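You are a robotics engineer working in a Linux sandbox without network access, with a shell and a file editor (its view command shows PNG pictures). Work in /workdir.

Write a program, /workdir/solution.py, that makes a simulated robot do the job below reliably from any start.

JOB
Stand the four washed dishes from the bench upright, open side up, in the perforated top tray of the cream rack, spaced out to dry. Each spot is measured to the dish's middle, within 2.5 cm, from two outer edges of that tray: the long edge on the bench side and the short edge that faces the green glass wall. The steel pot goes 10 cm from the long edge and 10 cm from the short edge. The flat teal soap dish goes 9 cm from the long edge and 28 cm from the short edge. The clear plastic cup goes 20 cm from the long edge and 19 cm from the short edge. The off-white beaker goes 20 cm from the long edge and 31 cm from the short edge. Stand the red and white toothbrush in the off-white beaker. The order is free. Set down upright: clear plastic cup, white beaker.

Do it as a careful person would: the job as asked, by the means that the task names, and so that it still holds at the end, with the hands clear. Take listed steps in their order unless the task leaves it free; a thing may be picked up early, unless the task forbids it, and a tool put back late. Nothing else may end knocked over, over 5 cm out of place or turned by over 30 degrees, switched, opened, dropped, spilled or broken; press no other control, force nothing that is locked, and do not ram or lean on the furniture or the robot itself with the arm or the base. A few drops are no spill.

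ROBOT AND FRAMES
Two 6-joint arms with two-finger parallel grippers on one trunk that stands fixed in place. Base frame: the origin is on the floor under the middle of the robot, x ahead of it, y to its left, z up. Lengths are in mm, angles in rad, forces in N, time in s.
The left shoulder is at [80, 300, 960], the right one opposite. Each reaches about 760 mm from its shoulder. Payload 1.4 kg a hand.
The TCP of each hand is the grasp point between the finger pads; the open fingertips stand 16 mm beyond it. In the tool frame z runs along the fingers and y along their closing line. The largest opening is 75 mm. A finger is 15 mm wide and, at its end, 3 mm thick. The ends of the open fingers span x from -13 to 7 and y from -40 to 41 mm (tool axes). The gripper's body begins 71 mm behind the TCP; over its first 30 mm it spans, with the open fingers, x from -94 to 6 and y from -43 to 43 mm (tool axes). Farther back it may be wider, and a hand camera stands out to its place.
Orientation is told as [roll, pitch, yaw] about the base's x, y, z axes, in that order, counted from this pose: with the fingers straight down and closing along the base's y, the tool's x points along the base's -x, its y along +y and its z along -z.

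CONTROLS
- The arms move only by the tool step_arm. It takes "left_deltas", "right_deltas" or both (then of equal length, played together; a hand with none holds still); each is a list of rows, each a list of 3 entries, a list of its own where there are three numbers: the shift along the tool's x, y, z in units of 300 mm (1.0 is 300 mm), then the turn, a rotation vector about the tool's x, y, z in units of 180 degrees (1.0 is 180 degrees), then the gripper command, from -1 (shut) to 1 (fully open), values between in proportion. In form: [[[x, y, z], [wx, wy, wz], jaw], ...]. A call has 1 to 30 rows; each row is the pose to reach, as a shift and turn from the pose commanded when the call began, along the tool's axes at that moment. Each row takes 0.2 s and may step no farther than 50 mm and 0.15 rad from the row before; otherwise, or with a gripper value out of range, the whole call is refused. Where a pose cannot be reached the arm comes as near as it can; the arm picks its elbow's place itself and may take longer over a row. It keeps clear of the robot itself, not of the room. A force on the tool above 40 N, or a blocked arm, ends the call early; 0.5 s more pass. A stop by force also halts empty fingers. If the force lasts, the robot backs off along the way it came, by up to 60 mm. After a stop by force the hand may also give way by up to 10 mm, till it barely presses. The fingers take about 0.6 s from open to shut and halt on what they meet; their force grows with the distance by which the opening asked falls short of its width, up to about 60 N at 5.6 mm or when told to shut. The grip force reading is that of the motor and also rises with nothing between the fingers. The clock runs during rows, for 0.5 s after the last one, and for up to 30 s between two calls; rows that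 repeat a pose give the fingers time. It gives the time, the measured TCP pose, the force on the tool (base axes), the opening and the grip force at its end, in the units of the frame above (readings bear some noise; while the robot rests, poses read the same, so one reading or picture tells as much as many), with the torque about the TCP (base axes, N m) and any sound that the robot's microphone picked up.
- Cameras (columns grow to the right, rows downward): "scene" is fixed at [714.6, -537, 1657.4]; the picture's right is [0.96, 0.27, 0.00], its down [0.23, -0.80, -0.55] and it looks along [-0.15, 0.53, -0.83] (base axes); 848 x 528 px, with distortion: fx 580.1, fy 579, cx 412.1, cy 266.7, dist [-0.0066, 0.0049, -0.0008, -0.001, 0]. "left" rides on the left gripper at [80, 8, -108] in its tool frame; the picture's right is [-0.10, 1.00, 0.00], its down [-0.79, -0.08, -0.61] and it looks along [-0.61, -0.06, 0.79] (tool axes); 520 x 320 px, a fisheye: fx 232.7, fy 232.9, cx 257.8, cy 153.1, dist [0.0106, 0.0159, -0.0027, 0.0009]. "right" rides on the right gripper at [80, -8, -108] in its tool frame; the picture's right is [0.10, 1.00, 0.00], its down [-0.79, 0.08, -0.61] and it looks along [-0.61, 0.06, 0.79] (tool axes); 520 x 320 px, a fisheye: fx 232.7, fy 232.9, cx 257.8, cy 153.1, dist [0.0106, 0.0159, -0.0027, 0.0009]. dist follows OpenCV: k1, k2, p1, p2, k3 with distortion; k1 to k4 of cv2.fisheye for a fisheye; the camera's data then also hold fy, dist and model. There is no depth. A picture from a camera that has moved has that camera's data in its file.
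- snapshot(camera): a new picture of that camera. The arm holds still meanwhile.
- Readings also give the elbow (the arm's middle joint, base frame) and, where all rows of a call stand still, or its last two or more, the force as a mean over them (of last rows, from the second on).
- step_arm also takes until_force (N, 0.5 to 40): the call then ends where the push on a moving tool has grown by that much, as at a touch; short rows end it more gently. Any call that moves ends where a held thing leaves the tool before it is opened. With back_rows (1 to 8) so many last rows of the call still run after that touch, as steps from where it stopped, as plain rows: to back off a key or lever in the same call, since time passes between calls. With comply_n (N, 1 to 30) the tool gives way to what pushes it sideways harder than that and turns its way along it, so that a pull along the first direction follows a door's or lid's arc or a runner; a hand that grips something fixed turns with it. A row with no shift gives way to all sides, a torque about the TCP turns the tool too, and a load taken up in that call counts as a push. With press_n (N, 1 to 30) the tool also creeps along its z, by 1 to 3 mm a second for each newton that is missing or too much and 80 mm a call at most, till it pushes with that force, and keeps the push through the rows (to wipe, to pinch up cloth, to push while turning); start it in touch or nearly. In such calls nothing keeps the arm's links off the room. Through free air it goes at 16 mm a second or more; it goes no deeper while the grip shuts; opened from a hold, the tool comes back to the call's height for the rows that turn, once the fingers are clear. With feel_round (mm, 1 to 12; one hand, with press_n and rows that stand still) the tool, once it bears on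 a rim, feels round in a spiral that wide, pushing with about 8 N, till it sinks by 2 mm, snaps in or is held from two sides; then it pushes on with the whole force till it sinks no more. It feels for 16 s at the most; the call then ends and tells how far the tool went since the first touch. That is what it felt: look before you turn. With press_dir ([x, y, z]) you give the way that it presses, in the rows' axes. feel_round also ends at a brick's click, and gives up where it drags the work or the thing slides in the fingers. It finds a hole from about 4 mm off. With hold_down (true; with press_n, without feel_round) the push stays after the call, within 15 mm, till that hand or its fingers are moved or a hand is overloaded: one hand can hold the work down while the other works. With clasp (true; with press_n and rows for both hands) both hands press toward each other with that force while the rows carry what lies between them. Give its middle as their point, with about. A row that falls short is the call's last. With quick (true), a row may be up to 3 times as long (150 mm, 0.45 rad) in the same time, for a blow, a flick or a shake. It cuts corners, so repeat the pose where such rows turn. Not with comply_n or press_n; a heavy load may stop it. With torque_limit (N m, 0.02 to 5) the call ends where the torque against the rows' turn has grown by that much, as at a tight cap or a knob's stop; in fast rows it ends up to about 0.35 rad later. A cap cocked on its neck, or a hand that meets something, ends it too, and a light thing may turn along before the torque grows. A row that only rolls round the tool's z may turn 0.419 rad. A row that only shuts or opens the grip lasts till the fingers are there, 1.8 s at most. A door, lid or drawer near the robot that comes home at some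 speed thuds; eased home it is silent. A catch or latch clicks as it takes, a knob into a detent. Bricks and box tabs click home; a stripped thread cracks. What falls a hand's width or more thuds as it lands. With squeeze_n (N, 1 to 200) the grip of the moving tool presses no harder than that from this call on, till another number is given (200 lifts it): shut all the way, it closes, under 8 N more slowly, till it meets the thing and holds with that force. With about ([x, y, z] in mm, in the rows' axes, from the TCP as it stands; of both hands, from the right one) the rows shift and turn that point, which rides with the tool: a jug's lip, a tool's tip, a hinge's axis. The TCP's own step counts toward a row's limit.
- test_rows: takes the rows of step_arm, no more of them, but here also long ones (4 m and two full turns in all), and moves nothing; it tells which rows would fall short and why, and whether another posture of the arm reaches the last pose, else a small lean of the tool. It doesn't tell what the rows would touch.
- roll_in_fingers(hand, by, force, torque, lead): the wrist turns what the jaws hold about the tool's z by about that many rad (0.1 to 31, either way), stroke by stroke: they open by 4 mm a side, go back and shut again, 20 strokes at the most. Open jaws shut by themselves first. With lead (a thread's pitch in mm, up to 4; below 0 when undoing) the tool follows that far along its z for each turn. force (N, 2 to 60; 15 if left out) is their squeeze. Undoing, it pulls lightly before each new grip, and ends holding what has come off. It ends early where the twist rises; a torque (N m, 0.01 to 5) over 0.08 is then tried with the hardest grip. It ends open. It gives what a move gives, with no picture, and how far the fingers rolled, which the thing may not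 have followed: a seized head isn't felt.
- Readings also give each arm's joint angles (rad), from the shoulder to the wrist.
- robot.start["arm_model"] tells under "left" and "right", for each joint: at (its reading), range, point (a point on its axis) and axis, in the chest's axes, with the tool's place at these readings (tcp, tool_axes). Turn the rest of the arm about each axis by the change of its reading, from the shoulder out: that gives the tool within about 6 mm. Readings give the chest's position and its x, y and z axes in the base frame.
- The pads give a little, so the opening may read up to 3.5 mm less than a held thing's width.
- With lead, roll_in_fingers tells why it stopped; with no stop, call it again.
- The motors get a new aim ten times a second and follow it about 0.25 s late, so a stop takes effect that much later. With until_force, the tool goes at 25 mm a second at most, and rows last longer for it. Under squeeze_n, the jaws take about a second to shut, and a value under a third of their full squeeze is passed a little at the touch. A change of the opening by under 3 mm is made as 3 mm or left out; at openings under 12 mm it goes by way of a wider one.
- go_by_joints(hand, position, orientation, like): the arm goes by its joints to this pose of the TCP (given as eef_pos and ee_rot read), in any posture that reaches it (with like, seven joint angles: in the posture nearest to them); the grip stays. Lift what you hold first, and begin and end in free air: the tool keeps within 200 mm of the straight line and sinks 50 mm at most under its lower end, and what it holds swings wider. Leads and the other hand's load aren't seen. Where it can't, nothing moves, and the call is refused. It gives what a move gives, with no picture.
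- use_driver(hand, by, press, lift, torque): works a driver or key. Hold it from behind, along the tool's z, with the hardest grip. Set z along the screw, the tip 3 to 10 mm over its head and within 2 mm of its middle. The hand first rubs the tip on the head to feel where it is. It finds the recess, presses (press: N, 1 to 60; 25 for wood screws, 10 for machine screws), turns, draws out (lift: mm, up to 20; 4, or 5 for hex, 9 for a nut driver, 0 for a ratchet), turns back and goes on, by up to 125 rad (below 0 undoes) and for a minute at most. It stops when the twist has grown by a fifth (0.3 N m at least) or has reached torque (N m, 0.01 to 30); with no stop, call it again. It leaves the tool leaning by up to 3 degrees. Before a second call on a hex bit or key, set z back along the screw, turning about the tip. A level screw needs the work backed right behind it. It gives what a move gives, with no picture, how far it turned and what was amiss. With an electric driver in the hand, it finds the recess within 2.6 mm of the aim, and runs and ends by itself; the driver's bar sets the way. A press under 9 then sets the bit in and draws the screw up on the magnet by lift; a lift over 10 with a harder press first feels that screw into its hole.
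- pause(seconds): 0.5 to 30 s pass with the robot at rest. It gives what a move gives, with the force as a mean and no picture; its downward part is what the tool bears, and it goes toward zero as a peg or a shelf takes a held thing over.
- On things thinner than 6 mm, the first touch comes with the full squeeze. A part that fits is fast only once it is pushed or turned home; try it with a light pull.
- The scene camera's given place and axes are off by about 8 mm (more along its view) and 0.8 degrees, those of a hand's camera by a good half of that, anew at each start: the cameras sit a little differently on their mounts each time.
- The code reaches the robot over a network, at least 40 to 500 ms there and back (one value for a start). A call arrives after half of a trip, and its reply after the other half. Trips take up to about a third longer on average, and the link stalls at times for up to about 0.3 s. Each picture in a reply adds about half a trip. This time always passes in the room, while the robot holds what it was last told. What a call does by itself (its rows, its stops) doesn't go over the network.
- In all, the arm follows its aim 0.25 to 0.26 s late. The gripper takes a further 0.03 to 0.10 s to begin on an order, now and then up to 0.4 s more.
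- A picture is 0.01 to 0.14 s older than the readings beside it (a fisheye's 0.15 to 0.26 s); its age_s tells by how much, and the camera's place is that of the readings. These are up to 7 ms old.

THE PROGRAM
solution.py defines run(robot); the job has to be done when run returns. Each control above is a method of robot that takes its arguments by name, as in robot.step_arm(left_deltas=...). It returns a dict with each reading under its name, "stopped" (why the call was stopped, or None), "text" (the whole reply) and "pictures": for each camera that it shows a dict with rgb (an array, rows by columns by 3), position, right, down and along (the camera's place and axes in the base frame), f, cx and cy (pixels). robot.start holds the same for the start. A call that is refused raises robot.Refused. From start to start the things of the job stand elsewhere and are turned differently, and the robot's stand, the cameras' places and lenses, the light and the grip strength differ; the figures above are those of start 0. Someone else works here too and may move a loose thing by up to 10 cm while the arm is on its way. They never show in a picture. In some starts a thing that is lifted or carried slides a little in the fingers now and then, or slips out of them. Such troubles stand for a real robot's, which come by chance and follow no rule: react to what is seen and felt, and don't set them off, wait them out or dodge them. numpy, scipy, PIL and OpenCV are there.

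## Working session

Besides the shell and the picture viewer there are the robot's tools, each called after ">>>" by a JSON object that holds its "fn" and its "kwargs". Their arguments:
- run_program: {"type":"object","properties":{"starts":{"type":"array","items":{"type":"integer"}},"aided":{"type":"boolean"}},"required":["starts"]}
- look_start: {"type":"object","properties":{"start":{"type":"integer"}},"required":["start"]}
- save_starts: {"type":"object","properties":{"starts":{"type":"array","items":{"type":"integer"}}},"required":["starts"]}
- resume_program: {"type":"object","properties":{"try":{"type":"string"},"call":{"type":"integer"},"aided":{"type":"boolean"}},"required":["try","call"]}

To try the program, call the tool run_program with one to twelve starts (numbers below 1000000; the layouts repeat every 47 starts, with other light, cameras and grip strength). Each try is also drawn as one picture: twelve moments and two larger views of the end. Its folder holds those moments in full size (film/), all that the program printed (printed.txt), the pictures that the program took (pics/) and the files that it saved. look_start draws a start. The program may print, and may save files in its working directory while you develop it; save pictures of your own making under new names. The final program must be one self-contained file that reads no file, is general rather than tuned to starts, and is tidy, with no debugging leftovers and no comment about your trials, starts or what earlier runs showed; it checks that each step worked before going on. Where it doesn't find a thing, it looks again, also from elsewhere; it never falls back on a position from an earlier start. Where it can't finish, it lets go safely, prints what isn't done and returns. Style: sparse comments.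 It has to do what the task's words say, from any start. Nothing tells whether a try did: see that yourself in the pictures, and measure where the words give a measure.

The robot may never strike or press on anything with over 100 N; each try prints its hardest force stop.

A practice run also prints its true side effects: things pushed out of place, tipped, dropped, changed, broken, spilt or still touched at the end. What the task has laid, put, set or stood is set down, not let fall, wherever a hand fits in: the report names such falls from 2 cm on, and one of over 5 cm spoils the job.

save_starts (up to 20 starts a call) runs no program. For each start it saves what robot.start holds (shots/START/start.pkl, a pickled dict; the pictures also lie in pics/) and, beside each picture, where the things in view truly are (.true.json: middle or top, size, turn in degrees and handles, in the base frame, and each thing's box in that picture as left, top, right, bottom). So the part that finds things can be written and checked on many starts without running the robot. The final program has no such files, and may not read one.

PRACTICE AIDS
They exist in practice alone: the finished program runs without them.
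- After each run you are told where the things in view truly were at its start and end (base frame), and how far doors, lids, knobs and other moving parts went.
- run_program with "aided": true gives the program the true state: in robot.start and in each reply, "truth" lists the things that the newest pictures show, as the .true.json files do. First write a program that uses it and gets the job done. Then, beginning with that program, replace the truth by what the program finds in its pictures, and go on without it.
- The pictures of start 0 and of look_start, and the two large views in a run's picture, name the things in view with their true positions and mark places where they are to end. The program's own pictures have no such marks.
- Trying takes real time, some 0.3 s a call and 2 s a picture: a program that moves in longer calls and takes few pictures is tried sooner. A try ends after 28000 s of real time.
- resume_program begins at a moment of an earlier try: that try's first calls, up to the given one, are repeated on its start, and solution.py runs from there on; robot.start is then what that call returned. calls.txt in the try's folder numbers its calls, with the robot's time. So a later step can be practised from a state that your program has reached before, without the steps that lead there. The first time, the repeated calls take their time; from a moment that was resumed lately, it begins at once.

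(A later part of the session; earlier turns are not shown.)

```bash
cd /workdir && cat src/a_geometry.py src/b_camera.py src/c_things.py src/d_finding.py
```

```text
"""Stand the washed dishes in the rack's top tray and the toothbrush in the beaker.

The holes in the tray serve as a calibration target for the cameras and both arms. The things are found
by fitting their outlines to the pictures, and each grasp is chosen so that the hand is clear both where
it takes the thing and where it sets it down. Lengths are in mm; poses are 4x4 matrices in the base frame.
"""
import collections
import contextlib
import copy
import functools
import itertools

import cv2
import numpy as np
from scipy import ndimage
from scipy.optimize import least_squares
from scipy.spatial.transform import Rotation

X, Y, Z = range(3)
BENCH_Z, TRAY_Z, RIM_Z = 800.0, 820.0, 851.0
TRAY_HALF = np.array([133.0, 190.0])
BENCH_EDGE, GLASS_WALL = 162.0, -690.0  # along the tray's x and y
HOLE_PITCH = 10.5
HOLES = np.array([(i, j) for i in range(-9, 10) for j in range(-14, 15) if (i + j) % 2 == 0])


# ---------------------------------------------------------------- poses

def shift(*xyz):
    offset = np.stack(np.broadcast_arrays(*xyz), -1) if len(xyz) == 3 else np.asarray(xyz[0], float)
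    pose = np.tile(np.eye(4), offset.shape[:-1] + (1, 1))
    pose[..., :3, 3] = offset
    return pose


def turn(axis, angle):
    angle = np.asarray(angle, float)
    i, j = (axis + 1) % 3, (axis + 2) % 3
    pose = np.tile(np.eye(4), angle.shape + (1, 1))
    pose[..., i, i] = pose[..., j, j] = np.cos(angle)
    pose[..., j, i] = np.sin(angle)
    pose[..., i, j] = -np.sin(angle)
    return pose


def twist(vector):
    """The pose of a shift (first three entries) and a rotation vector (last three)."""
    pose = shift(vector[..., :3])
    pose[..., :3, :3] = Rotation.from_rotvec(vector[..., 3:]).as_matrix()
    return pose


def untwist(pose):
    return np.concatenate([pose[..., :3, 3], Rotation.from_matrix(pose[..., :3, :3]).as_rotvec()], -1)


def inverse(pose):
    back = np.tile(np.eye(4), pose.shape[:-2] + (1, 1))
    back[..., :3, :3] = np.swapaxes(pose[..., :3, :3], -1, -2)
    back[..., :3, 3] = -(back[..., :3, :3] @ pose[..., :3, 3:])[..., 0]
    return back


def apply(pose, points):
    return points @ np.swapaxes(pose[..., :3, :3], -1, -2) + pose[..., None, :3, 3]


def origin(pose):
    return pose[..., :3, 3]


def heading(pose):
    return np.arctan2(pose[..., 1, 0], pose[..., 0, 0])


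def norm(vectors):
    return np.sqrt((vectors * vectors).sum(-1))


def ramp(value, low, high):
    return np.clip((value - low) / (high - low), 0, 1)


def grid(*axes):
    return np.stack(np.meshgrid(*axes, indexing="ij"), -1).reshape(-1, len(axes)).astype(float)


# ---------------------------------------------------------------- arm model

UPPER_ARM, FOREARM, FOREARM_BEND = 264.0, np.hypot(245, 60), np.arctan2(60, 245)
FINGERS_DOWN = np.diag([-1.0, 1.0, -1.0, 1.0])
WRIST_TO_TOOL = turn(Y, np.pi / 2) @ shift(44, 0, 166.3)
JOINT_LOW = np.array([-2.3, -1.45, 0.42, -1.46, -1.44, -1.98])
JOINT_HIGH = np.array([2.3, 1.95, 2.95, 1.46, 1.44, 1.98])
OPEN = 75.0
TIP = 16.5


def link_frames(side, q):
    """Shoulder, elbow, forearm's end, wrist and tool for joints (swing, shoulder, elbow, pitch, yaw, roll)."""
    shoulder = shift(60, 300 * side, 960) @ turn(Z, q[..., 0]) @ shift(20, 0, 0) @ turn(Y, q[..., 1])
    elbow = shoulder @ shift(0, 0, UPPER_ARM) @ turn(Y, q[..., 2] - np.pi / 2)
    end = elbow @ shift(245, 0, 60) @ turn(Y, q[..., 3])
    wrist = end @ shift(74, 0, 0) @ turn(Z, q[..., 4]) @ turn(X, q[..., 5])
    return shoulder, elbow, end, wrist, wrist @ WRIST_TO_TOOL


def forward(side, q):
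    return link_frames(side, q)[-1]


def solve_joints(side, tool):
    """Joints for a tool pose; out of reach the elbow comes out nearly straight, which is past its limit."""
    wrist = tool @ inverse(WRIST_TO_TOOL)
    x, y, z = np.moveaxis(origin(wrist) - [60, 300 * side, 960], -1, 0)
    swing = np.arctan2(y, x)
    axes = turn(Z, -swing) @ wrist
    pitch = np.arctan2(-axes[..., 2, 0], axes[..., 0, 0])
    out, up = np.hypot(x, y) - 20 - 74 * np.cos(pitch), z + 74 * np.sin(pitch)
    cosine = (out ** 2 + up ** 2 - UPPER_ARM ** 2 - FOREARM ** 2) / (2 * UPPER_ARM * FOREARM)
    bend = np.arccos(np.clip(cosine, -1, 0.993))
    shoulder = np.arctan2(out, up) - np.arctan2(FOREARM * np.sin(bend), UPPER_ARM + FOREARM * np.cos(bend))
    elbow = bend + FOREARM_BEND
    return np.stack([swing, shoulder, elbow, pitch - shoulder - elbow + np.pi / 2,
                     np.arcsin(np.clip(axes[..., 1, 0], -1, 1)), np.arctan2(-axes[..., 1, 2], axes[..., 1, 1])], -1)


def finger_balls():
    """Balls (x, y, z, radius) that fill one wedge-shaped finger, y counted from its pad."""
    balls = []
    for z in (15, 12, 8, 3, -3, -10, -18, -27, -37, -48):
        radius = np.interp(z, [-50, -10, TIP], [13.5, 3.0, 1.5])
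        pad = np.interp(z, [-55, -10], [3, 0])
        back = np.interp(z, [-48, -42, TIP], [-94, -63, -7])
        count = int((7 - back) / max(2.2 * radius, 6)) + 1
        balls += [(x, pad + radius, z, radius) for x in np.linspace(7 - radius, back + radius, count)]
    return np.array(balls)


FINGER = finger_balls()
PALM = np.array([(x, y, -74, 14) for x in (-81, -56, -32, -8) for y in (-32, 0, 32)]
                + [(-44, 0, -102, 30), (-44, 0, -135, 30), (-44, 0, -166, 34), (-82, 0, -95, 18)], float)


def hand_balls(side, gap, camera=True):
    finger = FINGER + [0, gap / 2, 0, 0]
    stalk = [(x, 5 * side, -122, 7) for x in (0, 16, 32, 48, 64)] + [(84, 8 * side, -121, 17)]
    return np.vstack([finger, finger * [1, -1, 1, 1], PALM] + ([stalk] if camera else []))


LINK_BALLS = [np.array(balls, float) for balls in (
    [(0, 0, z, 42) for z in (0, 55, 110, 165, 220, 264)],
    [(x, 0, min(x, 60), 38) for x in (45, 95, 145, 195)],
    [(0, 0, 0, 42), (74, 0, 55, 42)])]


def placed(pose, balls):
    radii = np.broadcast_to(balls[:, 3:], pose.shape[:-2] + (len(balls), 1))
    return np.concatenate([apply(pose, balls[:, :3]), radii], -1)


def arm_balls(side, q, gap, upper_arm=False):
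    frames = link_frames(side, q)
    parts = [placed(frame, balls) for frame, balls in zip(frames, LINK_BALLS)][0 if upper_arm else 1:]
    return np.concatenate(parts + [placed(frames[-1], hand_balls(side, gap))], -2)


# ---------------------------------------------------------------- pictures

WALLS = np.vstack([grid(np.linspace(-132, 132, 34), [-189, 189], np.arange(-9, 27, 7), [5]),
                   grid([-132, 132], np.linspace(-189, 189, 48), np.arange(-9, 27, 7), [5])])


class View:
    """A picture with its camera. Channels: log brightness, warmth and greenness."""

    def __init__(self, picture):
        self.pose = shift(picture["position"])
        axes = np.array([picture["right"], picture["down"], picture["along"]], float).T
        self.pose[:3, :3] = Rotation.from_matrix(axes).as_matrix()
        self.focal = np.array([picture["f"], picture.get("fy", picture["f"])])
        self.centre = np.array([picture["cx"], picture["cy"]])
        self.dist = np.array(picture["dist"], float)
        self.fisheye = picture["model"] == "fisheye"
        red, green, blue = np.moveaxis(np.log(picture["rgb"].astype(np.float32) + 12), -1, 0)
        self.channels = np.dstack([(red + green + blue) / 3, red - blue, green - (red + blue) / 2])
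        self.edge_maps, self.changed = {}, 1
        self.clear = np.zeros(red.shape, np.uint8)
        self.clear[2:-2, 2:-2] = 1
        if self.fisheye:
            rows, columns = np.indices(red.shape)
            self.clear[np.hypot(columns - self.centre[0], rows - self.centre[1]) > 1.08 * self.focal[0]] = 0

    def at(self, pose):
        view = copy.copy(self)
        view.pose = pose
        return view

    def project(self, points):
        local = (points - origin(self.pose)) @ self.pose[:3, :3]
        x, y, z = np.moveaxis(local, -1, 0)
        if self.fisheye:
            off_axis = np.hypot(x, y) + 1e-9
            angle = np.minimum(np.arctan2(off_axis, z), 1.6)
            scale = angle * np.polyval([*self.dist[::-1], 1], angle * angle) / off_axis
            return np.stack([x * scale, y * scale], -1) * self.focal + self.centre
        k1, k2, p1, p2, k3 = self.dist
        x, y = (np.clip(value / np.maximum(z, 1), -1.5, 1.5) for value in (x, y))
        r2 = x * x + y * y
        scale = np.polyval([k3, k2, k1, 1], r2)
        return np.stack([x * scale + 2 * p1 * x * y + p2 * (r2 + 2 * x * x),
                         y * scale + 2 * p2 * x * y + p1 * (r2 + 2 * y * y)], -1) * self.focal + self.centre

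    def sample(self, image, pixels):
        flat = pixels.reshape(-1, pixels.shape[-2], 2).astype(np.float32)
        values = cv2.remap(image, flat, None, cv2.INTER_LINEAR)
        return values.reshape(pixels.shape[:-1] + image.shape[2:])

    def edges(self, blur, shading):
        """Gradients across and down the picture, scaled so that every clear edge peaks near one."""
        if (blur, shading) not in self.edge_maps:
            smooth = cv2.GaussianBlur(self.channels, (0, 0), blur) * np.float32([shading, 2.5, 2])
            across, down = (cv2.Sobel(smooth, -1, *order, scale=1 / 8) for order in ((1, 0), (0, 1)))
            window = np.ones((2 * round(2 * blur) + 1,) * 2, np.uint8)
            scale = cv2.dilate(np.sqrt((across ** 2 + down ** 2).sum(-1)), window)[..., None] + 0.022 / blur
            self.edge_maps[blur, shading] = across / scale, down / scale
        return self.edge_maps[blur, shading]

    def red(self):
        """How far each pixel is red; at the edge of something red it passes one half."""
        colour = cv2.GaussianBlur(self.channels, (0, 0), 0.7) - np.median(self.channels, (0, 1))
        red = np.minimum(colour[..., 1], -colour[..., 2])
        return ramp(red / np.maximum(cv2.dilate(red, np.ones((5, 5), np.uint8)), 0.16), 0.25, 0.65)

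    def compare(self, earlier):
        """Mark where the picture differs from an earlier one of the same camera."""
        change = cv2.GaussianBlur(self.channels - earlier.channels, (0, 0), 1.0)
        change = norm((change - np.median(change, (0, 1))) * np.float32([1, 2.5, 2]))
        self.changed = np.maximum(ramp(cv2.dilate(change, np.ones((3, 3), np.uint8)), 0.06, 0.12), 1 - earlier.clear)

    def sees(self, points):
        return self.sample(self.clear, self.project(points)) > 0

    def hide(self, balls, margin=2.0):
        """Leave out the part of the picture that these balls cover."""
        self.clear = self.clear.copy()
        local = apply(inverse(self.pose), balls[:, :3])
        size = self.focal[0] * (1.25 * balls[:, 3] + margin) / (norm(local) if self.fisheye else local[:, Z])
        for pixel, radius, depth in zip(self.project(balls[:, :3]), size, local[:, Z]):
            if depth > 20:
                cv2.circle(self.clear, tuple(np.round(pixel).astype(int).tolist()), int(radius + 1), 0, -1)
        return self

    def hide_thing(self, thing, pose):
        self.clear = self.clear.copy()
        outline = cv2.convexHull(self.project(apply(pose, thing.balls[:, :3])).round().astype(np.int32))
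        cv2.fillConvexPoly(self.clear, outline, 0)
        cv2.polylines(self.clear, [outline], True, 0, 7)
        return self

    def facing(self, target, tray, things):
        """A copy without the tray's walls and the things that stand in front of this point."""
        view, eye = self.at(self.pose), origin(self.pose)
        walls = placed(tray, WALLS)
        view.hide(walls[norm(walls[:, :3] - eye) < norm(target - eye) - 10], 0.5)
        for thing, pose in things.items():
            if norm(apply(pose, thing.anchor[None])[0] - eye) < norm(target - eye):
                view.hide_thing(thing, pose)
        return view


# ---------------------------------------------------------------- the tray as a calibration target

def dark_spots(view, tray, reach):
    """Centres, in the plane of the tray's floor, of the round dark spots within reach of its middle."""
    steps = np.arange(-reach, reach + 1.0)
    pixels = view.project(apply(tray, grid(steps, steps, [0]))).reshape(len(steps), len(steps), 2)
    plane = view.sample(view.channels[..., 0] - 0.3 * view.channels[..., 1], pixels)
    fine = cv2.GaussianBlur(plane, (0, 0), 2.3)
    depth = cv2.GaussianBlur(plane, (0, 0), 5) - fine
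    xx, yy, xy = (cv2.Sobel(fine, -1, *order) for order in ((0, 2), (2, 0), (1, 1)))
    is_round = np.hypot(xx - yy, 2 * xy) < 0.55 * (xx + yy)
    peaks = (depth == ndimage.maximum_filter(depth, 9)) & (depth > 0.015) & is_round
    i, j = np.nonzero((peaks & (view.sample(view.clear, pixels) > 0))[1:-1, 1:-1]) + np.ones((2, 1), int)

    def vertex(before, after):
        return (before - after) / (2 * (before + after - 2 * depth[i, j]) - 1e-9)

    return np.stack([steps[i] + vertex(depth[i - 1, j], depth[i + 1, j]),
                     steps[j] + vertex(depth[i, j - 1], depth[i, j + 1]), 0 * i], -1)


def nearest_holes(spots):
    diagonal = np.round(spots[:, :2] @ [[1, 1], [1, -1]] / (2 * HOLE_PITCH))
    holes = diagonal @ [[1, 1], [1, -1]]
    return holes, norm(spots[:, :2] - holes * HOLE_PITCH)


def on_floor(holes):
    return np.c_[holes * HOLE_PITCH, np.zeros(len(holes))]


def lattice_links(spots, tolerance):
    """Which pairs of spots are neighbouring holes. The lower shelf's holes look closer together and are left out."""
    excess = norm(spots[:, None] - spots) - 1.41 * HOLE_PITCH
    links = abs(excess) < tolerance
    return links & ((links.sum(1) >= 4) & ((excess < -tolerance - 1).sum(1) < 3))[:, None]


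def number_holes(view, found):
    """The lattice repeats, so its outermost rows have to tell which hole is which. Gives what register does."""
    smooth = cv2.GaussianBlur(view.channels, (0, 0), 0.9) * np.float32([1, 2.5, 2])
    floor = on_floor(HOLES)
    crosses = floor + np.array([(0, 0, 0), (9, 0, 0), (0, 9, 0), (-9, 0, 0), (0, -9, 0)])[:, None]

    def support(step):
        seen = view.at(shift(*step * HOLE_PITCH, 0) @ view.pose)
        at_rim = floor + (origin(seen.pose) - floor) * (RIM_Z - TRAY_Z) / seen.pose[Z, 3]
        visible = seen.sees(floor) & (abs(at_rim[:, :2]) < TRAY_HALF - 8).all(1)
        colours = seen.sample(smooth, seen.project(crosses))
        stands_out = ramp(norm(colours[0] - (colours[1:3] + colours[3:]) / 2).min(0), 0.05, 0.12)
        dark = np.array([tuple(hole) in found for hole in HOLES - step])
        return (visible * (1.2 * stands_out + 0.4 * dark - 0.6)).sum(), seen.pose, (visible * (1.6 * dark - 0.6)).sum()

    steps = [np.array(step) for step in itertools.product(range(-7, 8), repeat=2) if sum(step) % 2 == 0]
    return max(map(support, steps), key=lambda result: result[0])[1:]


def register(view, tray):
    """The camera's pose in the tray's frame and the number of holes that speak for it, or None."""
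    spots = dark_spots(view, tray, 235)
    if len(spots) < 40:
        return None
    apart = norm(spots[:, None] - spots)
    in_lattice = lattice_links(spots, 2.8 if view.fisheye else 1.6).any(1)
    seed = np.argmax((apart[:, in_lattice] < 45).sum(1) * in_lattice - 0.04 * norm(spots))
< truncated lines 338-496 >
...append([x, 0, self.axis_z] + np.linspace(-2.5, 2.5, RUN)[:, None] * across)
            directions.append(np.tile(across, (RUN, 1)))
        return np.array(points), np.array(directions)

    def distance(self, points, hollow=False):
        return norm(np.maximum(abs(points - [0, 0, self.axis_z]) - [82, 0, 0], 0)) - 6


class Clutter:
    """Stands for whatever may be on the bench or in the tray without having been seen."""

    size = 50.0

    def distance(self, points):
        return points[..., Z] - 2 * self.size


class Fingers:
    """The open fingers as the hand's own camera sees them, in the tool's frame."""

    shading = 1.0
    corners = np.array([(-55, 3.7, -34.5), (-34, 1.9, -12), (-7, 0.7, TIP), (7, 0.3, TIP), (7, 2.2, TIP),
                        (7, 7.3, -13.5), (7, 18.8, -40.5), (7, 22.6, -50.5)]) + [0, OPEN / 2, 0]

    def outline(self, eye):
        sides = np.diff(self.corners, axis=0)
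        points = self.corners[:-1, None] + np.linspace(0.15, 0.85, RUN)[:, None] * sides[:, None]
        points = np.vstack([points, points * [1, -1, 1]])
        directions = np.gradient(points, axis=1)
        return points, directions / norm(directions)[..., None]


def dark_steel(light, warm, green):
    return ramp(-light, 0.25, 0.55) * ramp(warm, -0.03, 0.01) * ramp(-warm, -0.28, -0.18) * ramp(-green, -0.08, -0.04)


def teal(light, warm, green):
    return ramp(-warm, 0.1, 0.18) * ramp(green, 0.02, 0.05) * ramp(warm, -0.55, -0.42)


def faint_blue(light, warm, green):
    return ramp(-warm, 0.015, 0.045) * ramp(warm, -0.18, -0.12)


def off_white(light, warm, green):
    return ramp(warm, 0.03, 0.08) * ramp(-warm, -0.35, -0.25) * ramp(green, -0.02, 0.01)


POT = Tub("steel pot", 51.5, 68, 64, 1.5, (100, 100), dark_steel, squeeze=50, tinted=(0.92, 0.97))
DISH = Tub("soap dish", 17, 30, 24, 5, (90, 280), teal, squeeze=25, core=(12.7, 31.8))
CUP = Tub("clear cup", 70.5, 30.5, 22.3, 0.5, (200, 190), faint_blue, squeeze=7)
BEAKER = Tub("beaker", 84.5, 29, 26.3, 1.5, (200, 310), off_white, squeeze=15)
BRUSH = Brush()
THINGS = (DISH, CUP, BEAKER, BRUSH, POT)
UNSEEN = {Clutter(): shift(0, 0, BENCH_Z)}


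# ---------------------------------------------------------------- finding things

COARSE, FINE = 2.0, 0.9
FOUND = 0.25
Fit = collections.namedtuple("Fit", "pose quality seen evidence")
BENCH_CELLS = shift(grid(np.arange(BENCH_EDGE, 540, 4), np.arange(-450, 560, 4), [BENCH_Z - TRAY_Z]))
TRAY_CELLS = shift(grid(np.arange(-120, 121, 4), np.arange(-176, 177, 4), [0]))


def edge_fit(view, thing, guesses, blur):
    """For guessed poses near the first: the summed support of the outline's runs, and how many are in view."""
    pose = guesses[0]
    points, directions = thing.outline(origin(inverse(pose) @ view.pose))
    flat = points.reshape(-1, 3)
    along = view.project(apply(pose, flat + 0.3 * directions.reshape(-1, 3))) - view.project(apply(pose, flat))
    along = (along / (norm(along)[:, None] + 1e-9)).astype(np.float32)
    pixels = view.project(apply(guesses, flat))
    across, down = (view.sample(image, pixels) for image in view.edges(blur, thing.shading))
    runs = (len(guesses), -1, RUN, 3)
    normal = norm((across * along[:, 1:] - down * along[:, :1]).reshape(runs).mean(2))
    tangent = norm((across * along[:, :1] + down * along[:, 1:]).reshape(runs)).mean(2)
    seen = view.sample(view.clear, pixels).reshape(runs[:3]).min(2)
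    return (np.maximum(normal - 0.5 * tangent, 0) * seen).sum(1), seen.sum(1)


def silhouette(view, corners, guesses):
    """For guessed poses near the first: pixels all round a convex part."""
    pixels = view.project(apply(guesses[0], corners)).astype(np.float32)
    hull = corners[cv2.convexHull(pixels, returnPoints=False)[:, 0]]
    points = hull[:, None] + np.arange(3)[:, None] / 3 * (np.roll(hull, -1, 0) - hull)[:, None]
    return view.project(apply(guesses, points.reshape(-1, 3))).astype(np.float32)


def area_sum(view, image, rings):
    """The image summed inside each ring of pixels."""
    centres = rings.mean(1, keepdims=True)
    spokes, chords = rings - centres, np.roll(rings, -1, 1) - np.roll(rings, 1, 1)
    areas = np.maximum(spokes[..., :1] * chords[..., 1:] - spokes[..., 1:] * chords[..., :1], 0) / 4
    means = sum(view.sample(image, centres + ((step + 0.5) / 8) ** 0.5 * spokes) for step in range(8)) / 8
    return (means * areas).sum(1)


def red_fit(view, brush, guesses, _):
    """Like edge_fit, but by what is red, less what is not, within the toothbrush's head (any way up) and band."""
    seen = np.maximum(view.red, view.clear)
    maps = np.dstack([2 * view.red - seen, seen]).astype(np.float32)
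    heads = np.array([area_sum(view, maps, silhouette(view, head, guesses)) for head in brush.heads])
    best = heads[..., 0].argmax(0)
    for part in (brush.heads[best[0]], brush.neck):
        cv2.fillConvexPoly(maps, silhouette(view, part, guesses[:1])[0].round().astype(np.int32), 0)
    sums = heads[best, np.arange(len(guesses))] + area_sum(view, maps, silhouette(view, brush.band, guesses))
    return sums.T / (60 if view.fisheye else 25)


def tint_map(view, thing, cells):
    """How far each pixel has the thing's colour, judged against the colour of the ground at these cells."""
    smooth = cv2.GaussianBlur(view.channels, (0, 0), 1.0)
    pixels = view.project(origin(cells))[view.sees(origin(cells))]
    ground = np.median(view.sample(smooth, pixels), 0) if len(pixels) > 200 else np.median(smooth, (0, 1))
    return thing.tint(*np.moveaxis(smooth - ground, -1, 0)).astype(np.float32)


def tint_fit(view, tint, points, guesses):
    pixels = view.project(apply(guesses, points))
    seen = view.sample(view.clear, pixels)
    return (view.sample(tint, pixels) * seen).sum(1) / (0.2 * seen.sum(1) + 0.8 * len(points))


def fit(views, thing, pose, spread, tint=None, pivot=None, firmness=0.25):
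    """The pose near the given one whose outline fits best. Spread: shifts and turns about the pivot frame.

    Quality is the outline's mean support (0 to 1), seen the number of its runs in view.
    """
    spread = np.asarray(spread, float)
    free = np.flatnonzero(spread)
    if pivot is None:
        pivot = shift(apply(pose, thing.anchor[None])[0])
    inner = inverse(pivot) @ pose
    match = red_fit if thing is BRUSH and tint is None else edge_fit

    def poses(samples):
        changes = np.zeros((len(samples), 6))
        changes[:, free] = samples * spread[free]
        return pivot @ twist(changes) @ inner

    def support(guesses, blur):
        total, seen = sum(np.array(match(view, thing, guesses, blur)) for view in views)
        return (total + 0.3) / (seen + 2), seen, total - 0.15 * seen

    random = np.random.default_rng(0)
    samples = np.vstack([np.zeros(len(free)), random.normal(size=(600 * len(free), len(free)))])
    for step in range(5 + 2 * len(free)):
        guesses = poses(samples)
        merit = support(guesses, COARSE if step < 1 + len(free) // 2 else FINE)[2] - firmness * (samples ** 2).sum(1)
        if tint is not None:
            merit += 6 * tint_fit(views[0], tint, thing.body, guesses)
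        elite = samples[np.argsort(-merit)[:10 * len(free)]]
        a, b, c = elite[(random.random((3, 70 * len(free))) ** 2 * len(elite)).astype(int)]
        samples = np.vstack([elite, a + 0.5 * (b - c) * random.random((len(a), 1))
                             + 0.2 * 0.7 ** step * random.normal(size=a.shape)])
    final = poses(samples[:1])
    return Fit(final[0], *(value[0] for value in support(final, FINE)))


def upright(pose):
    return pose[Z, Z] > 0.985


def propped(thing, pose):
    """Whether a vessel neither stands nor lies, but leans on something."""
    return thing is not BRUSH and not upright(pose) and abs(pose[Z, Z]) > 0.2


def on_ground(thing, pose, spread, rise=0):
    """The spread for fitting a thing at rest."""
    if propped(thing, pose):
        return np.repeat([spread, spread / 45], 3)
    return spread, spread, rise, 0, 0, 0 if thing.is_round and upright(pose) else spread / 70


def rate(view, thing, tint, guess):
    """Merit and pose of the best fit near a guess, judged by outline and colour."""
    found = fit([view], thing, guess, on_ground(thing, guess, 3), tint)
    return found.quality * np.sqrt(tint_fit(view, tint, thing.body, found.pose[None])[0]), found.pose


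def search(view, thing, tint, cells, rests):
    """The best few of what rate gives for the thing in these resting poses, anywhere on these cells."""
    probes = thing.anchor[None] if thing is BRUSH else thing.body
    colour = tint_fit(view, tint, probes - thing.anchor * [1, 1, 0], cells)
    cells = cells[colour > (0.4 if thing is DISH else 0.18)]
    tiles = np.floor(origin(cells)[:, :2] / 60) @ [1, 100]
    rough = []
    for tile, rest in itertools.product(np.unique(tiles), rests):
        guesses = cells[tiles == tile] @ rest
        guesses = np.roll(guesses, len(guesses) // 2, 0)
        total, seen = edge_fit(view, thing, guesses, COARSE)
        merit = (total + 0.3) / (seen + 4) * np.sqrt(tint_fit(view, tint, thing.body, guesses))
        rough.append((merit.max(), guesses[merit.argmax()]))
    results = []
    for _, guess in sorted(rough, key=lambda result: -result[0]):
        if len(results) < 3 and all(norm(origin(guess) - origin(pose)) > 12 for _, pose in results):
            results.append(rate(view, thing, tint, guess))
    return results


def over_tray(pose, tray):
    return (abs(origin(inverse(tray) @ pose)[:2]) < TRAY_HALF).all()


def settled(thing, pose, tray):
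    """The pose, moved up or down till the thing rests on the bench or the tray."""
    lowest = (apply(pose, thing.balls[:, :3])[:, Z] - thing.balls[:, 3]).min()
    return shift(0, 0, (TRAY_Z if over_tray(pose, tray) else BENCH_Z) - lowest) @ pose


def levelled(pose):
    return shift(origin(pose)) @ turn(Z, heading(pose))


def end_for_end(tub, pose, tray):
    """The pose of a tub that lies in the same place, but with its mouth the other way."""
    middle = shift(apply(pose, tub.anchor[None])[0])
    return settled(tub, middle @ turn(Z, np.pi) @ inverse(middle) @ pose, tray)


def ground_tint(view, thing, tray, in_tray, tipped=False):
    """The thing's colour map. In the tray or on its side it has changed the picture; on its side it looks paler."""
    tint = tint_map(view, thing, tray @ BENCH_CELLS)
    if in_tray:
        tint = np.maximum(tint, tint_map(view, thing, tray @ TRAY_CELLS)) * view.changed
    return np.maximum(tint, 0.7 * view.changed) * view.changed if tipped and not view.fisheye else tint


def sightings(view, thing, tray, tipped):
    """Merits and poses for the thing on the bench or in the tray, if asked also on its side."""
    results = []
    for cells in (BENCH_CELLS, TRAY_CELLS):
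        results += search(view, thing, ground_tint(view, thing, tray, cells is TRAY_CELLS), tray @ cells, thing.rests)
        if tipped and len(thing.tipped):
            tint = ground_tint(view, thing, tray, cells is TRAY_CELLS, tipped)
            results += [(0.9 * merit, pose) for merit, pose in search(view, thing, tint, tray @ cells, thing.tipped)]
    return results


def agreed_merit(views, thing, pose, tray):
    """A merit that is high only if every picture that shows the place speaks for the pose."""
    merits, shares = [], []
    for view in views:
        view = view.facing(apply(pose, thing.anchor[None])[0], tray, {})
        tint = ground_tint(view, thing, tray, over_tray(pose, tray), not upright(pose))
        merits.append(rate(view, thing, tint, pose)[0])
        shares.append(view.sees(apply(pose, thing.body)).mean() ** 2 + 0.01)
    return np.exp(np.average(np.log(np.array(merits) + 0.01), weights=shares))


def brush_in(beaker, yaw, lean, spin):
    """The toothbrush with its handle's end on the beaker's bottom."""
    return (beaker @ turn(Z, yaw) @ shift(-42 * np.tan(lean), 0, 5) @ turn(Y, np.pi / 2 + lean) @ turn(X, spin)
            @ shift(-87, 0, -BRUSH.axis_z))


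def standing_brush(views, tray, beaker):
    """Merit and pose of the toothbrush leaning in the beaker, found by its red head."""
    guesses = brush_in(beaker, *grid(np.radians(np.arange(0, 360, 4)), np.radians([20, 23, 26, 28]), [0]).T)
    merit = np.inf
    for view in views:
        tint = ground_tint(view, BRUSH, tray, over_tray(beaker, tray))
        head, body = (tint_fit(view, tint, points, guesses) for points in (BRUSH.head, BRUSH.body))
        merit = np.minimum(merit, head + 0.2 * body)
    return 0.6 * merit.max(), guesses[merit.argmax()]


def propped_brush(views, tray):
    """Merits and poses for the toothbrush at any slant, its head and band where both pictures show red."""
    axes = np.arange(-170, 440, 4), np.arange(-230, 330, 4), np.arange(-16, 90, 4)
    points = apply(tray, grid(*axes)).reshape(*map(len, axes), 3)
    red = np.min([view.sample(view.red * view.clear, view.project(points)) for view in views], 0) > 0.5
    labels = ndimage.label(red, np.ones((3, 3, 3)))[0]
    spots = [points[labels == label].mean(0) for label, _ in collections.Counter(labels[red]).most_common(5)]
    for head, band in itertools.permutations(spots, 2):
        way = band - head
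        if abs(norm(way) - 87) < 15 and abs(way[Z]) < 55:
            yaw, slant = np.arctan2(way[Y], way[X]), np.arcsin(way[Z] / norm(way))
            middle = shift((head + band) / 2) @ turn(Z, yaw) @ turn(Y, -slant)
            pose = fit(views, BRUSH, middle @ shift(29, 0, -BRUSH.axis_z), (3, 3, 3, 0, 0.04, 0.04), pivot=middle).pose
            yield agreed_merit(views, BRUSH, pose, tray), pose


def propped_tub(views, tub, tray):
    """Merits and poses for a vessel that leans on the tray's rim or on another thing."""
    for view, cells in itertools.product(views, (BENCH_CELLS, TRAY_CELLS)):
        tint = ground_tint(view, tub, tray, cells is TRAY_CELLS, True)
        for merit, pose in search(view, tub, tint, tray @ cells, tub.slants()):
            if merit > FOUND:
                facing = [view.facing(apply(pose, tub.anchor[None])[0], tray, {}) for view in views]
                for weight, guess in ((0.9, pose), (1, settled(tub, levelled(pose), tray))):
                    found = fit(facing, tub, guess, on_ground(tub, guess, 4)).pose
                    yield weight * agreed_merit(views, tub, found, tray), found


def unchanged(before, after, points):
    """The share of the earlier picture's edges round these points that are still there; 1 if they are hidden."""
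    region = np.zeros_like(before.clear)
    cv2.fillConvexPoly(region, cv2.convexHull(before.project(points).round().astype(np.int32)), 1)
    region = (cv2.dilate(region, np.ones((5, 5), np.uint8)) & before.clear & after.clear) > 0
    old, new = (np.stack(view.edges(1.4, 0.4))[:, region] for view in (before, after))
    weight = (old ** 2).sum((0, 2))
    return ((weight * (old * new).sum((0, 2))).sum() + 2) / ((weight ** 2).sum() + 2)
```

```bash
cd /workdir && cat src/i_job.py
```

```text
# ---------------------------------------------------------------- the job

CLEAR_FIT = {DISH: 0.46, CUP: 0.31, BEAKER: 0.33, BRUSH: 0.45, POT: 0.33}
ROUNDS = 22
BRUSH_SWEEP = Tub("the room that the toothbrush may lean into", 165, 68, 0, 0, None, None, None)


class Job:
    def __init__(self, robot):
        self.robot = robot
        self.arms = [Arm(robot, "left", 1), Arm(robot, "right", -1)]
        self.scene = self.first_scene = self.without_arms(View(robot.start["pictures"]["scene"]))
        self.tray = None
        self.things, self.missing, self.lost, self.not_set_down = {}, list(THINGS), set(), set()
        self.doubts, self.failed = [], []
        self.alarms, self.tries = collections.Counter(), collections.Counter()
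        self.strict = True

    def without_arms(self, view):
        for arm in self.arms:
            view.hide(arm_balls(arm.side, arm.joints, arm.gap, upper_arm=True), 8)
        return view

    def look(self):
        view = View(self.robot.snapshot(camera="scene")["pictures"]["scene"]).at(self.scene.pose)
        return self.without_arms(view)

    def obstacles(self):
        things = {**self.things, **(UNSEEN if set(self.missing) - self.lost else {})}
        if stands(things.get(BRUSH)):
            things[BRUSH_SWEEP] = things[BEAKER]
        return things

    def park(self, arm):
        """Draw the arm aside, to where it hides least of the tray and the bench."""
        area = apply(self.tray, grid(np.arange(-130, 480, 20), np.arange(-300, 440, 20), [0, 50]))
        postures = np.array([(arm.side * swing, *rest, 0, 0) for swing in (0.6, 0.3, 0.9, 1.2)
                             for rest in ((-0.1, 1.75, 1.1), (-0.5, 2.15, 0.9), (-0.5, 1.3, 1.2))])
        blank = copy.copy(self.scene)

        def cost(q):
            balls = arm_balls(arm.side, q, OPEN, upper_arm=True)
            blank.clear = np.ones_like(self.scene.clear)
            hidden = (~blank.hide(balls, 8).sees(area)).sum()
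            to_wall = (placed(inverse(self.tray), balls) @ [0, 1, 0, -1]).min() - GLASS_WALL
            return hidden + 30 * norm(q - postures[0]) + 100 * max(60 - to_wall, 0)

        goal = min(postures, key=cost)
        if abs(goal - arm.aim).max() > 0.1:
            try:
                path = route(arm, goal, self.tray, self.obstacles())
            except Setback:
                path = [arm.aim - [0, 0.35, 0, 0, 0, 0], goal]
            arm.follow(path)

    def views(self, arm, target, count):
        for q in itertools.islice(viewpoints(arm, target, self.tray, self.obstacles()), count):
            with contextlib.suppress(Setback):
                arm.follow(route(arm, q, self.tray, self.obstacles()))
                yield arm.look()

    def first_views(self):
        yield self.scene
        for swing in (0, 0.3, 0.6):
            for arm in self.arms:
                arm.follow([np.r_[arm.side * swing, arm.aim[1:]]])
            yield self.look()
            yield from (arm.look() for arm in self.arms)

    def calibrate(self):
        for arm in self.arms:
            arm.follow([arm.aim - [0, 0.35, 0, 0, 0, 0]])
        self.tray = next((tray for tray in map(find_tray, self.first_views()) if tray is not None), None)
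        if self.tray is None:
            raise Setback("the rack's tray is nowhere to be seen")
        for arm in self.arms:
            self.park(arm)
        rough, sights = self.tray, {arm: [] for arm in self.arms}
        for arm in self.arms:
            for view in self.views(arm, self.tray, 14):
                found = register(view, self.tray)
                if found:
                    sights[arm].append((view.joints, found[0]))
                    self.tray = adjust(self.arms, rough, sights)
                if len(sights[arm]) == 7:
                    break
            self.park(arm)
        view = self.look()
        found = register(view, rough) or register(self.scene, rough)
        if not found or min(map(len, sights.values())) < 3:
            raise Setback("the cameras cannot make out the tray's holes")
        self.scene = self.first_scene = view.at(self.tray @ found[0])

    def doubted(self, thing, pose):
        """How often the hand's camera has failed to find the thing at this place."""
        return sum(other is thing and norm(origin(pose) - origin(place)) < 12 for other, place in self.doubts)

    def locate(self, views, thing, stayed):
        """The likeliest pose of the thing in these pictures, or None. Stayed: merit and pose where it last was."""
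        def credit(merit, pose):
            return merit - 0.07 * self.doubted(thing, pose)

        rests = [copy.copy(view) for view in views]
        for rest, other in itertools.product(rests, set(THINGS) - {BRUSH, *self.missing}):
            rest.hide_thing(other, self.things[other])
        tipped = thing in self.things and credit(*stayed) < FOUND + 0.1
        results = [stayed] + [result for rest in rests for result in sightings(rest, thing, self.tray, tipped)]
        for i, (merit, pose) in enumerate(results):
            if len(views) > 1 and merit > FOUND and self.surprising(thing, pose):
                results[i] = agreed_merit(rests, thing, pose, self.tray), pose
        if len(views) > 1 and thing is BRUSH and self.handled_brush():
            results += [standing_brush(views, self.tray, self.things[BEAKER]), *propped_brush(views, self.tray)]
        if thing is not BRUSH and tipped and self.failed:
            results += propped_tub(rests, thing, self.tray)
        merit, pose = max(results, key=lambda result: credit(*result))
        return pose if merit > FOUND else None

    def handled_brush(self):
        return any(plan.thing is BRUSH and plan.width for plan in self.failed) or stands(self.things.get(BRUSH))

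    def surprising(self, thing, pose):
        """Whether the thing may have been knocked or dropped to get there."""
        last = self.things.get(thing, pose)
        stayed = upright(pose) == upright(last) and norm(origin(pose) - origin(last)) < 15
        if (stayed and not self.doubted(thing, pose)) or in_beaker(thing, pose):
            return False
        return (not upright(pose) or over_tray(pose, self.tray) or over_tray(last, self.tray)
                or (thing is BRUSH and self.handled_brush()))

    def find(self, *views):
        """Look for the missing things, first for those that seem to be where they last were.

        Gives the surprising poses that only one picture speaks for.
        """
        view, hints = views[0], []
        stayed = {thing: (0, self.tray) for thing in self.missing}
        for thing in set(self.missing) & set(self.things):
            last = self.things[thing]
            if thing is not BRUSH and upright(last):
                last = levelled(last)
            if in_beaker(thing, last):
                merit, pose = standing_brush([view], self.tray, self.things[BEAKER])
            else:
                tint = ground_tint(view, thing, self.tray, over_tray(last, self.tray))
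                merit, pose = rate(view, thing, tint, last if thing is BRUSH else settled(thing, last, self.tray))
            stayed[thing] = 1.25 * merit, pose
        order = {thing: (stayed[thing][0] < FOUND + 0.1, thing is CUP, thing is BRUSH) for thing in self.missing}
        for thing in sorted(order, key=order.get):
            pose = self.locate(views, thing, stayed[thing])
            if pose is not None and len(views) == 1 and self.surprising(thing, pose):
                hints.append(pose)
                self.lost.discard(thing)
            elif pose is not None:
                self.things[thing] = pose
                self.missing.remove(thing)
        return hints

    def survey(self):
        """Find all things with the scene camera, and those that it misses with the hands' cameras."""
        view = self.look()
        view.compare(self.first_scene)
        if unchanged(self.scene, view, apply(self.tray, on_floor(HOLES))) < 0.3:
            moved = find_tray(view)
            self.tray = self.tray if moved is None else moved
        self.scene, self.missing = view, list(THINGS)
        hints = self.find(view)
        places = hints + [self.things[thing] for thing in self.missing if thing in self.things]
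        for place in places + list(self.tray @ shift([0, 300, 300, 300], [0, 50, -200, 300], 0)):
            arm = self.arms[int(place[Y, 3] < 0)]
            if set(self.missing) - self.lost:
                for view in self.views(arm, place, 1):
                    self.find(view, self.scene)
                self.park(arm)
        self.lost = set(self.missing)

    def watch(self, arm, scene):
        """Make sure in this scene picture that the things are still where they were."""
        things = self.things
        if arm.load:
            scene.hide_thing(arm.load[0], arm.tool @ arm.load[1])
            things = bystanders(things, arm.load[0])
        for thing, pose in things.items():
            needed = 0.4 - 0.1 * self.alarms[thing]
            if thing not in self.missing and unchanged(self.scene, scene, apply(pose, thing.balls[:, :3])) < needed:
                self.alarms[thing] += 1
                self.missing.append(thing)
                raise Moved(f"the {thing.name} has been moved")

    def facing(self, view, thing, pose):
        return view.facing(apply(pose, thing.anchor[None])[0], self.tray, bystanders(self.things, thing))

    def travel(self, arm, tool):
        path = route(arm, solve_joints(arm.side, tool), self.tray, bystanders(self.things, arm.load and arm.load[0]))
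        arm.follow(path[:18], 22 if arm.load else 36)
        arm.follow(path[18:], 20 if arm.load else 30)

    def approach(self, plan):
        """Bring the open fingers round the thing, taking its pose anew on the way in."""
        arm, thing = plan.arm, plan.thing
        arm.opening = plan.opening
        self.travel(arm, backed_off(self.things[thing] @ plan.arrival, BACK_OFF))
        for distance in (30, 12):
            pose, hand, scene = self.things[thing], arm.look(), self.look()
            self.watch(arm, scene)
            views = (hand, scene) if thing is BRUSH or propped(thing, pose) else (hand,)
            views = [self.facing(view, thing, pose) for view in views]
            spread = on_ground(thing, pose, 3.5, 2 if thing is BRUSH else 3.5)
            if in_beaker(thing, pose):
                views = [view.hide_thing(BEAKER, self.things[BEAKER]) for view in views]
                spread = 3, 3, 2, 0.05, 0.05, 0
            found = fit(views, thing, pose, spread)
            if thing is not BRUSH and not upright(pose) and not propped(thing, pose):
                other = fit(views, thing, end_for_end(thing, pose, self.tray), spread)
                if other.quality > found.quality + 0.04:
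                    self.things[thing] = other.pose
                    raise Moved(f"the {thing.name} lies the other way round")
            if found.seen > 12 and found.quality < CLEAR_FIT[thing] * 0.75 ** self.doubted(thing, pose):
                self.doubts.append((thing, pose))
                raise Moved(f"the {thing.name} is not where it seemed to be")
            self.things[thing] = found.pose
            tool = found.pose @ plan.arrival
            arm.glide(backed_off(tool, distance))
        if (thing is BRUSH and not stands(pose)) or not plan.width:
            arm.touch_down(tool, 7 if plan.firm else 14)
        else:
            arm.settle()
            arm.glide(tool, 5)
            arm.settle(3)

    def lift(self, plan):
        arm, thing = plan.arm, plan.thing
        arm.grip(0, squeeze_n=thing.squeeze)
        if not max(plan.width - 6, EMPTY) < arm.gap < plan.width + 12:
            raise Setback(f"the fingers missed the {thing.name}")
        arm.load = thing, plan.held
        self.not_set_down.add(thing)
        arm.stay()
        arm.glide(lifting(thing, self.things[thing]) @ backed_off(arm.tool, 10), 6, correct=False)
        arm.settle(8)
        self.see_load(arm)
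        fingertips = inverse(arm.load[1]) @ shift(0, 0, TIP)
        if self.strict and thing is POT and fingertips[Z, 3] > POT.height - 13:
            raise Setback(f"the {thing.name} has slid down to the fingertips")

    def see_load(self, arm):
        """Take the load's pose in the hand anew from the pictures."""
        thing, held = arm.load
        hand, scene = arm.look(), self.look()
        tool = hand.tool
        views = [self.facing(view, thing, tool @ held) for view in (hand, scene)]
        spread = np.array([4, 1.5, 4, 0.06, 0.08, 0.06])
        near, far = (fit(views, thing, tool @ held, scale * spread, pivot=tool) for scale in (1, 2.5))
        found = far if far.evidence > near.evidence + 2 else near
        if found.quality > (0.4 if thing is BRUSH else 0.22):
            now = inverse(tool) @ found.pose
            arm.load = thing, now @ turn(Z, -heading(inverse(held) @ now) * thing.is_round)
        elif self.strict:
            raise Setback(f"the {thing.name} does not sit in the hand as it should")
        self.watch(arm, scene)

    def destination(self, plan):
        """Where to let go of the load, and the pose just before that."""
        cost, end, over = best_place(plan, plan.arm.load[1], self.tray, self.things)
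        if not np.isfinite(cost):
            raise Setback(f"the {plan.thing.name} cannot be set down the way it sits in the hand")
        return end, over

    def drag(self, plan):
        """Draw the thing nearer under the fingertips."""
        arm, thing = plan.arm, plan.thing
        sink = arm.tool[Z, 3] - 7 - (self.things[thing] @ plan.arrival)[Z, 3]
        self.things[thing] = best_place(plan, plan.held, self.tray, self.things)[1]
        arm.glide(shift(0, 0, -7) @ arm.tool, 4, correct=False)
        arm.glide(shift(0, 0, sink) @ self.things[thing] @ inverse(plan.held), 6, correct=False)
        arm.stay()
        arm.glide(shift(0, 0, HOVER) @ arm.tool, correct=False)

    def set_down(self, plan, end, over):
        arm, thing = plan.arm, plan.thing
        self.travel(arm, over @ inverse(arm.load[1]))
        self.see_load(arm)
        grip = inverse(arm.load[1])
        arm.glide(over @ grip)
        try:
            if in_beaker(thing, end):
                arm.settle()
                arm.glide(shift(0, 0, 40) @ end @ grip, 10)
            arm.touch_down(end @ grip, 10.5)
        except Setback:
            arm.glide(over @ grip, correct=False)
            raise
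        self.things[thing], arm.load = end, None
        self.not_set_down.discard(thing)
        arm.grip(plan.opening, rows=4)
        arm.glide(backed_off(arm.tool, 25))
        arm.glide(backed_off(forward(arm.side, arm.aim), retreat(thing) - 25), 16)

    def withdraw(self, plan):
        """After a setback: put back what the hand still holds, let go and rise clear."""
        arm, thing = plan.arm, plan.thing
        for attempts_left in (2, 1, 0):
            if arm.load:
                with contextlib.suppress(Setback):
                    arm.follow([arm.aim - [0, 0.05, 0, 0, 0, 0]], 10)
                    self.see_load(arm)
                    end = self.things[thing] if attempts_left else settled(thing, arm.tool @ arm.load[1], self.tray)
                    self.set_down(plan, end, lifting(thing, end) @ end)
        arm.load = None
        arm.grip(plan.opening, rows=4)
        arm.stay()
        arm.follow([arm.aim - [0, 0.04, 0, 0, 0, 0]], 10)
        arm.follow([arm.aim + [0, -0.22, 0.12, 0, 0, 0]], 20)

    def fetch(self, plan):
        self.tries[plan.thing] += 1
        self.strict = sum(earlier.thing is plan.thing for earlier in self.failed) < 3
        try:
            self.approach(plan)
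            if plan.width:
                self.lift(plan)
                self.set_down(plan, *self.destination(plan))
            else:
                self.drag(plan)
            if not plan.firm:
                self.failed.append(plan)
        except Setback as setback:
            print(setback)
            if not isinstance(setback, Moved):
                self.failed.append(plan)
            self.strict = False
            self.withdraw(plan)

    def in_place(self, thing, tolerance):
        if thing in self.missing:
            return False
        pose = self.things[thing]
        if thing is BRUSH:
            return stands(pose) and BEAKER not in self.missing and upright(self.things[BEAKER])
        return upright(pose) and norm(origin(pose) - origin(goal_pose(thing, self.tray))) < tolerance

    def done(self, thing, tolerance=18):
        """A thing that has only fallen into its place still has to be picked up and set down."""
        return self.in_place(thing, tolerance) and thing not in self.not_set_down

    def next_plan(self):
        for thing in sorted(THINGS, key=lambda thing: self.tries[thing] // 5):
            ready = thing is not BRUSH or self.in_place(BEAKER, 22)
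            if ready and thing not in self.missing and not self.done(thing) and self.tries[thing] < 10:
                plan = choose_grasp(self.arms, thing, self.tray, self.things, self.failed)
                if plan:
                    return plan
        return None

    def work(self):
        self.calibrate()
        for rounds_left in range(ROUNDS, -1, -1):
            try:
                for arm in self.arms:
                    self.park(arm)
                self.survey()
                plan = rounds_left and self.next_plan()
                if not plan:
                    return
                self.fetch(plan)
            except Setback as setback:
                print(setback)


def run(robot):
    job = Job(robot)
    try:
        job.work()
    except Setback as setback:
        print(setback)
    undone = [thing.name for thing in THINGS if not job.done(thing, 23)]
    print("Not done: " + ", ".join(undone) if undone else "Everything is in place.")
```

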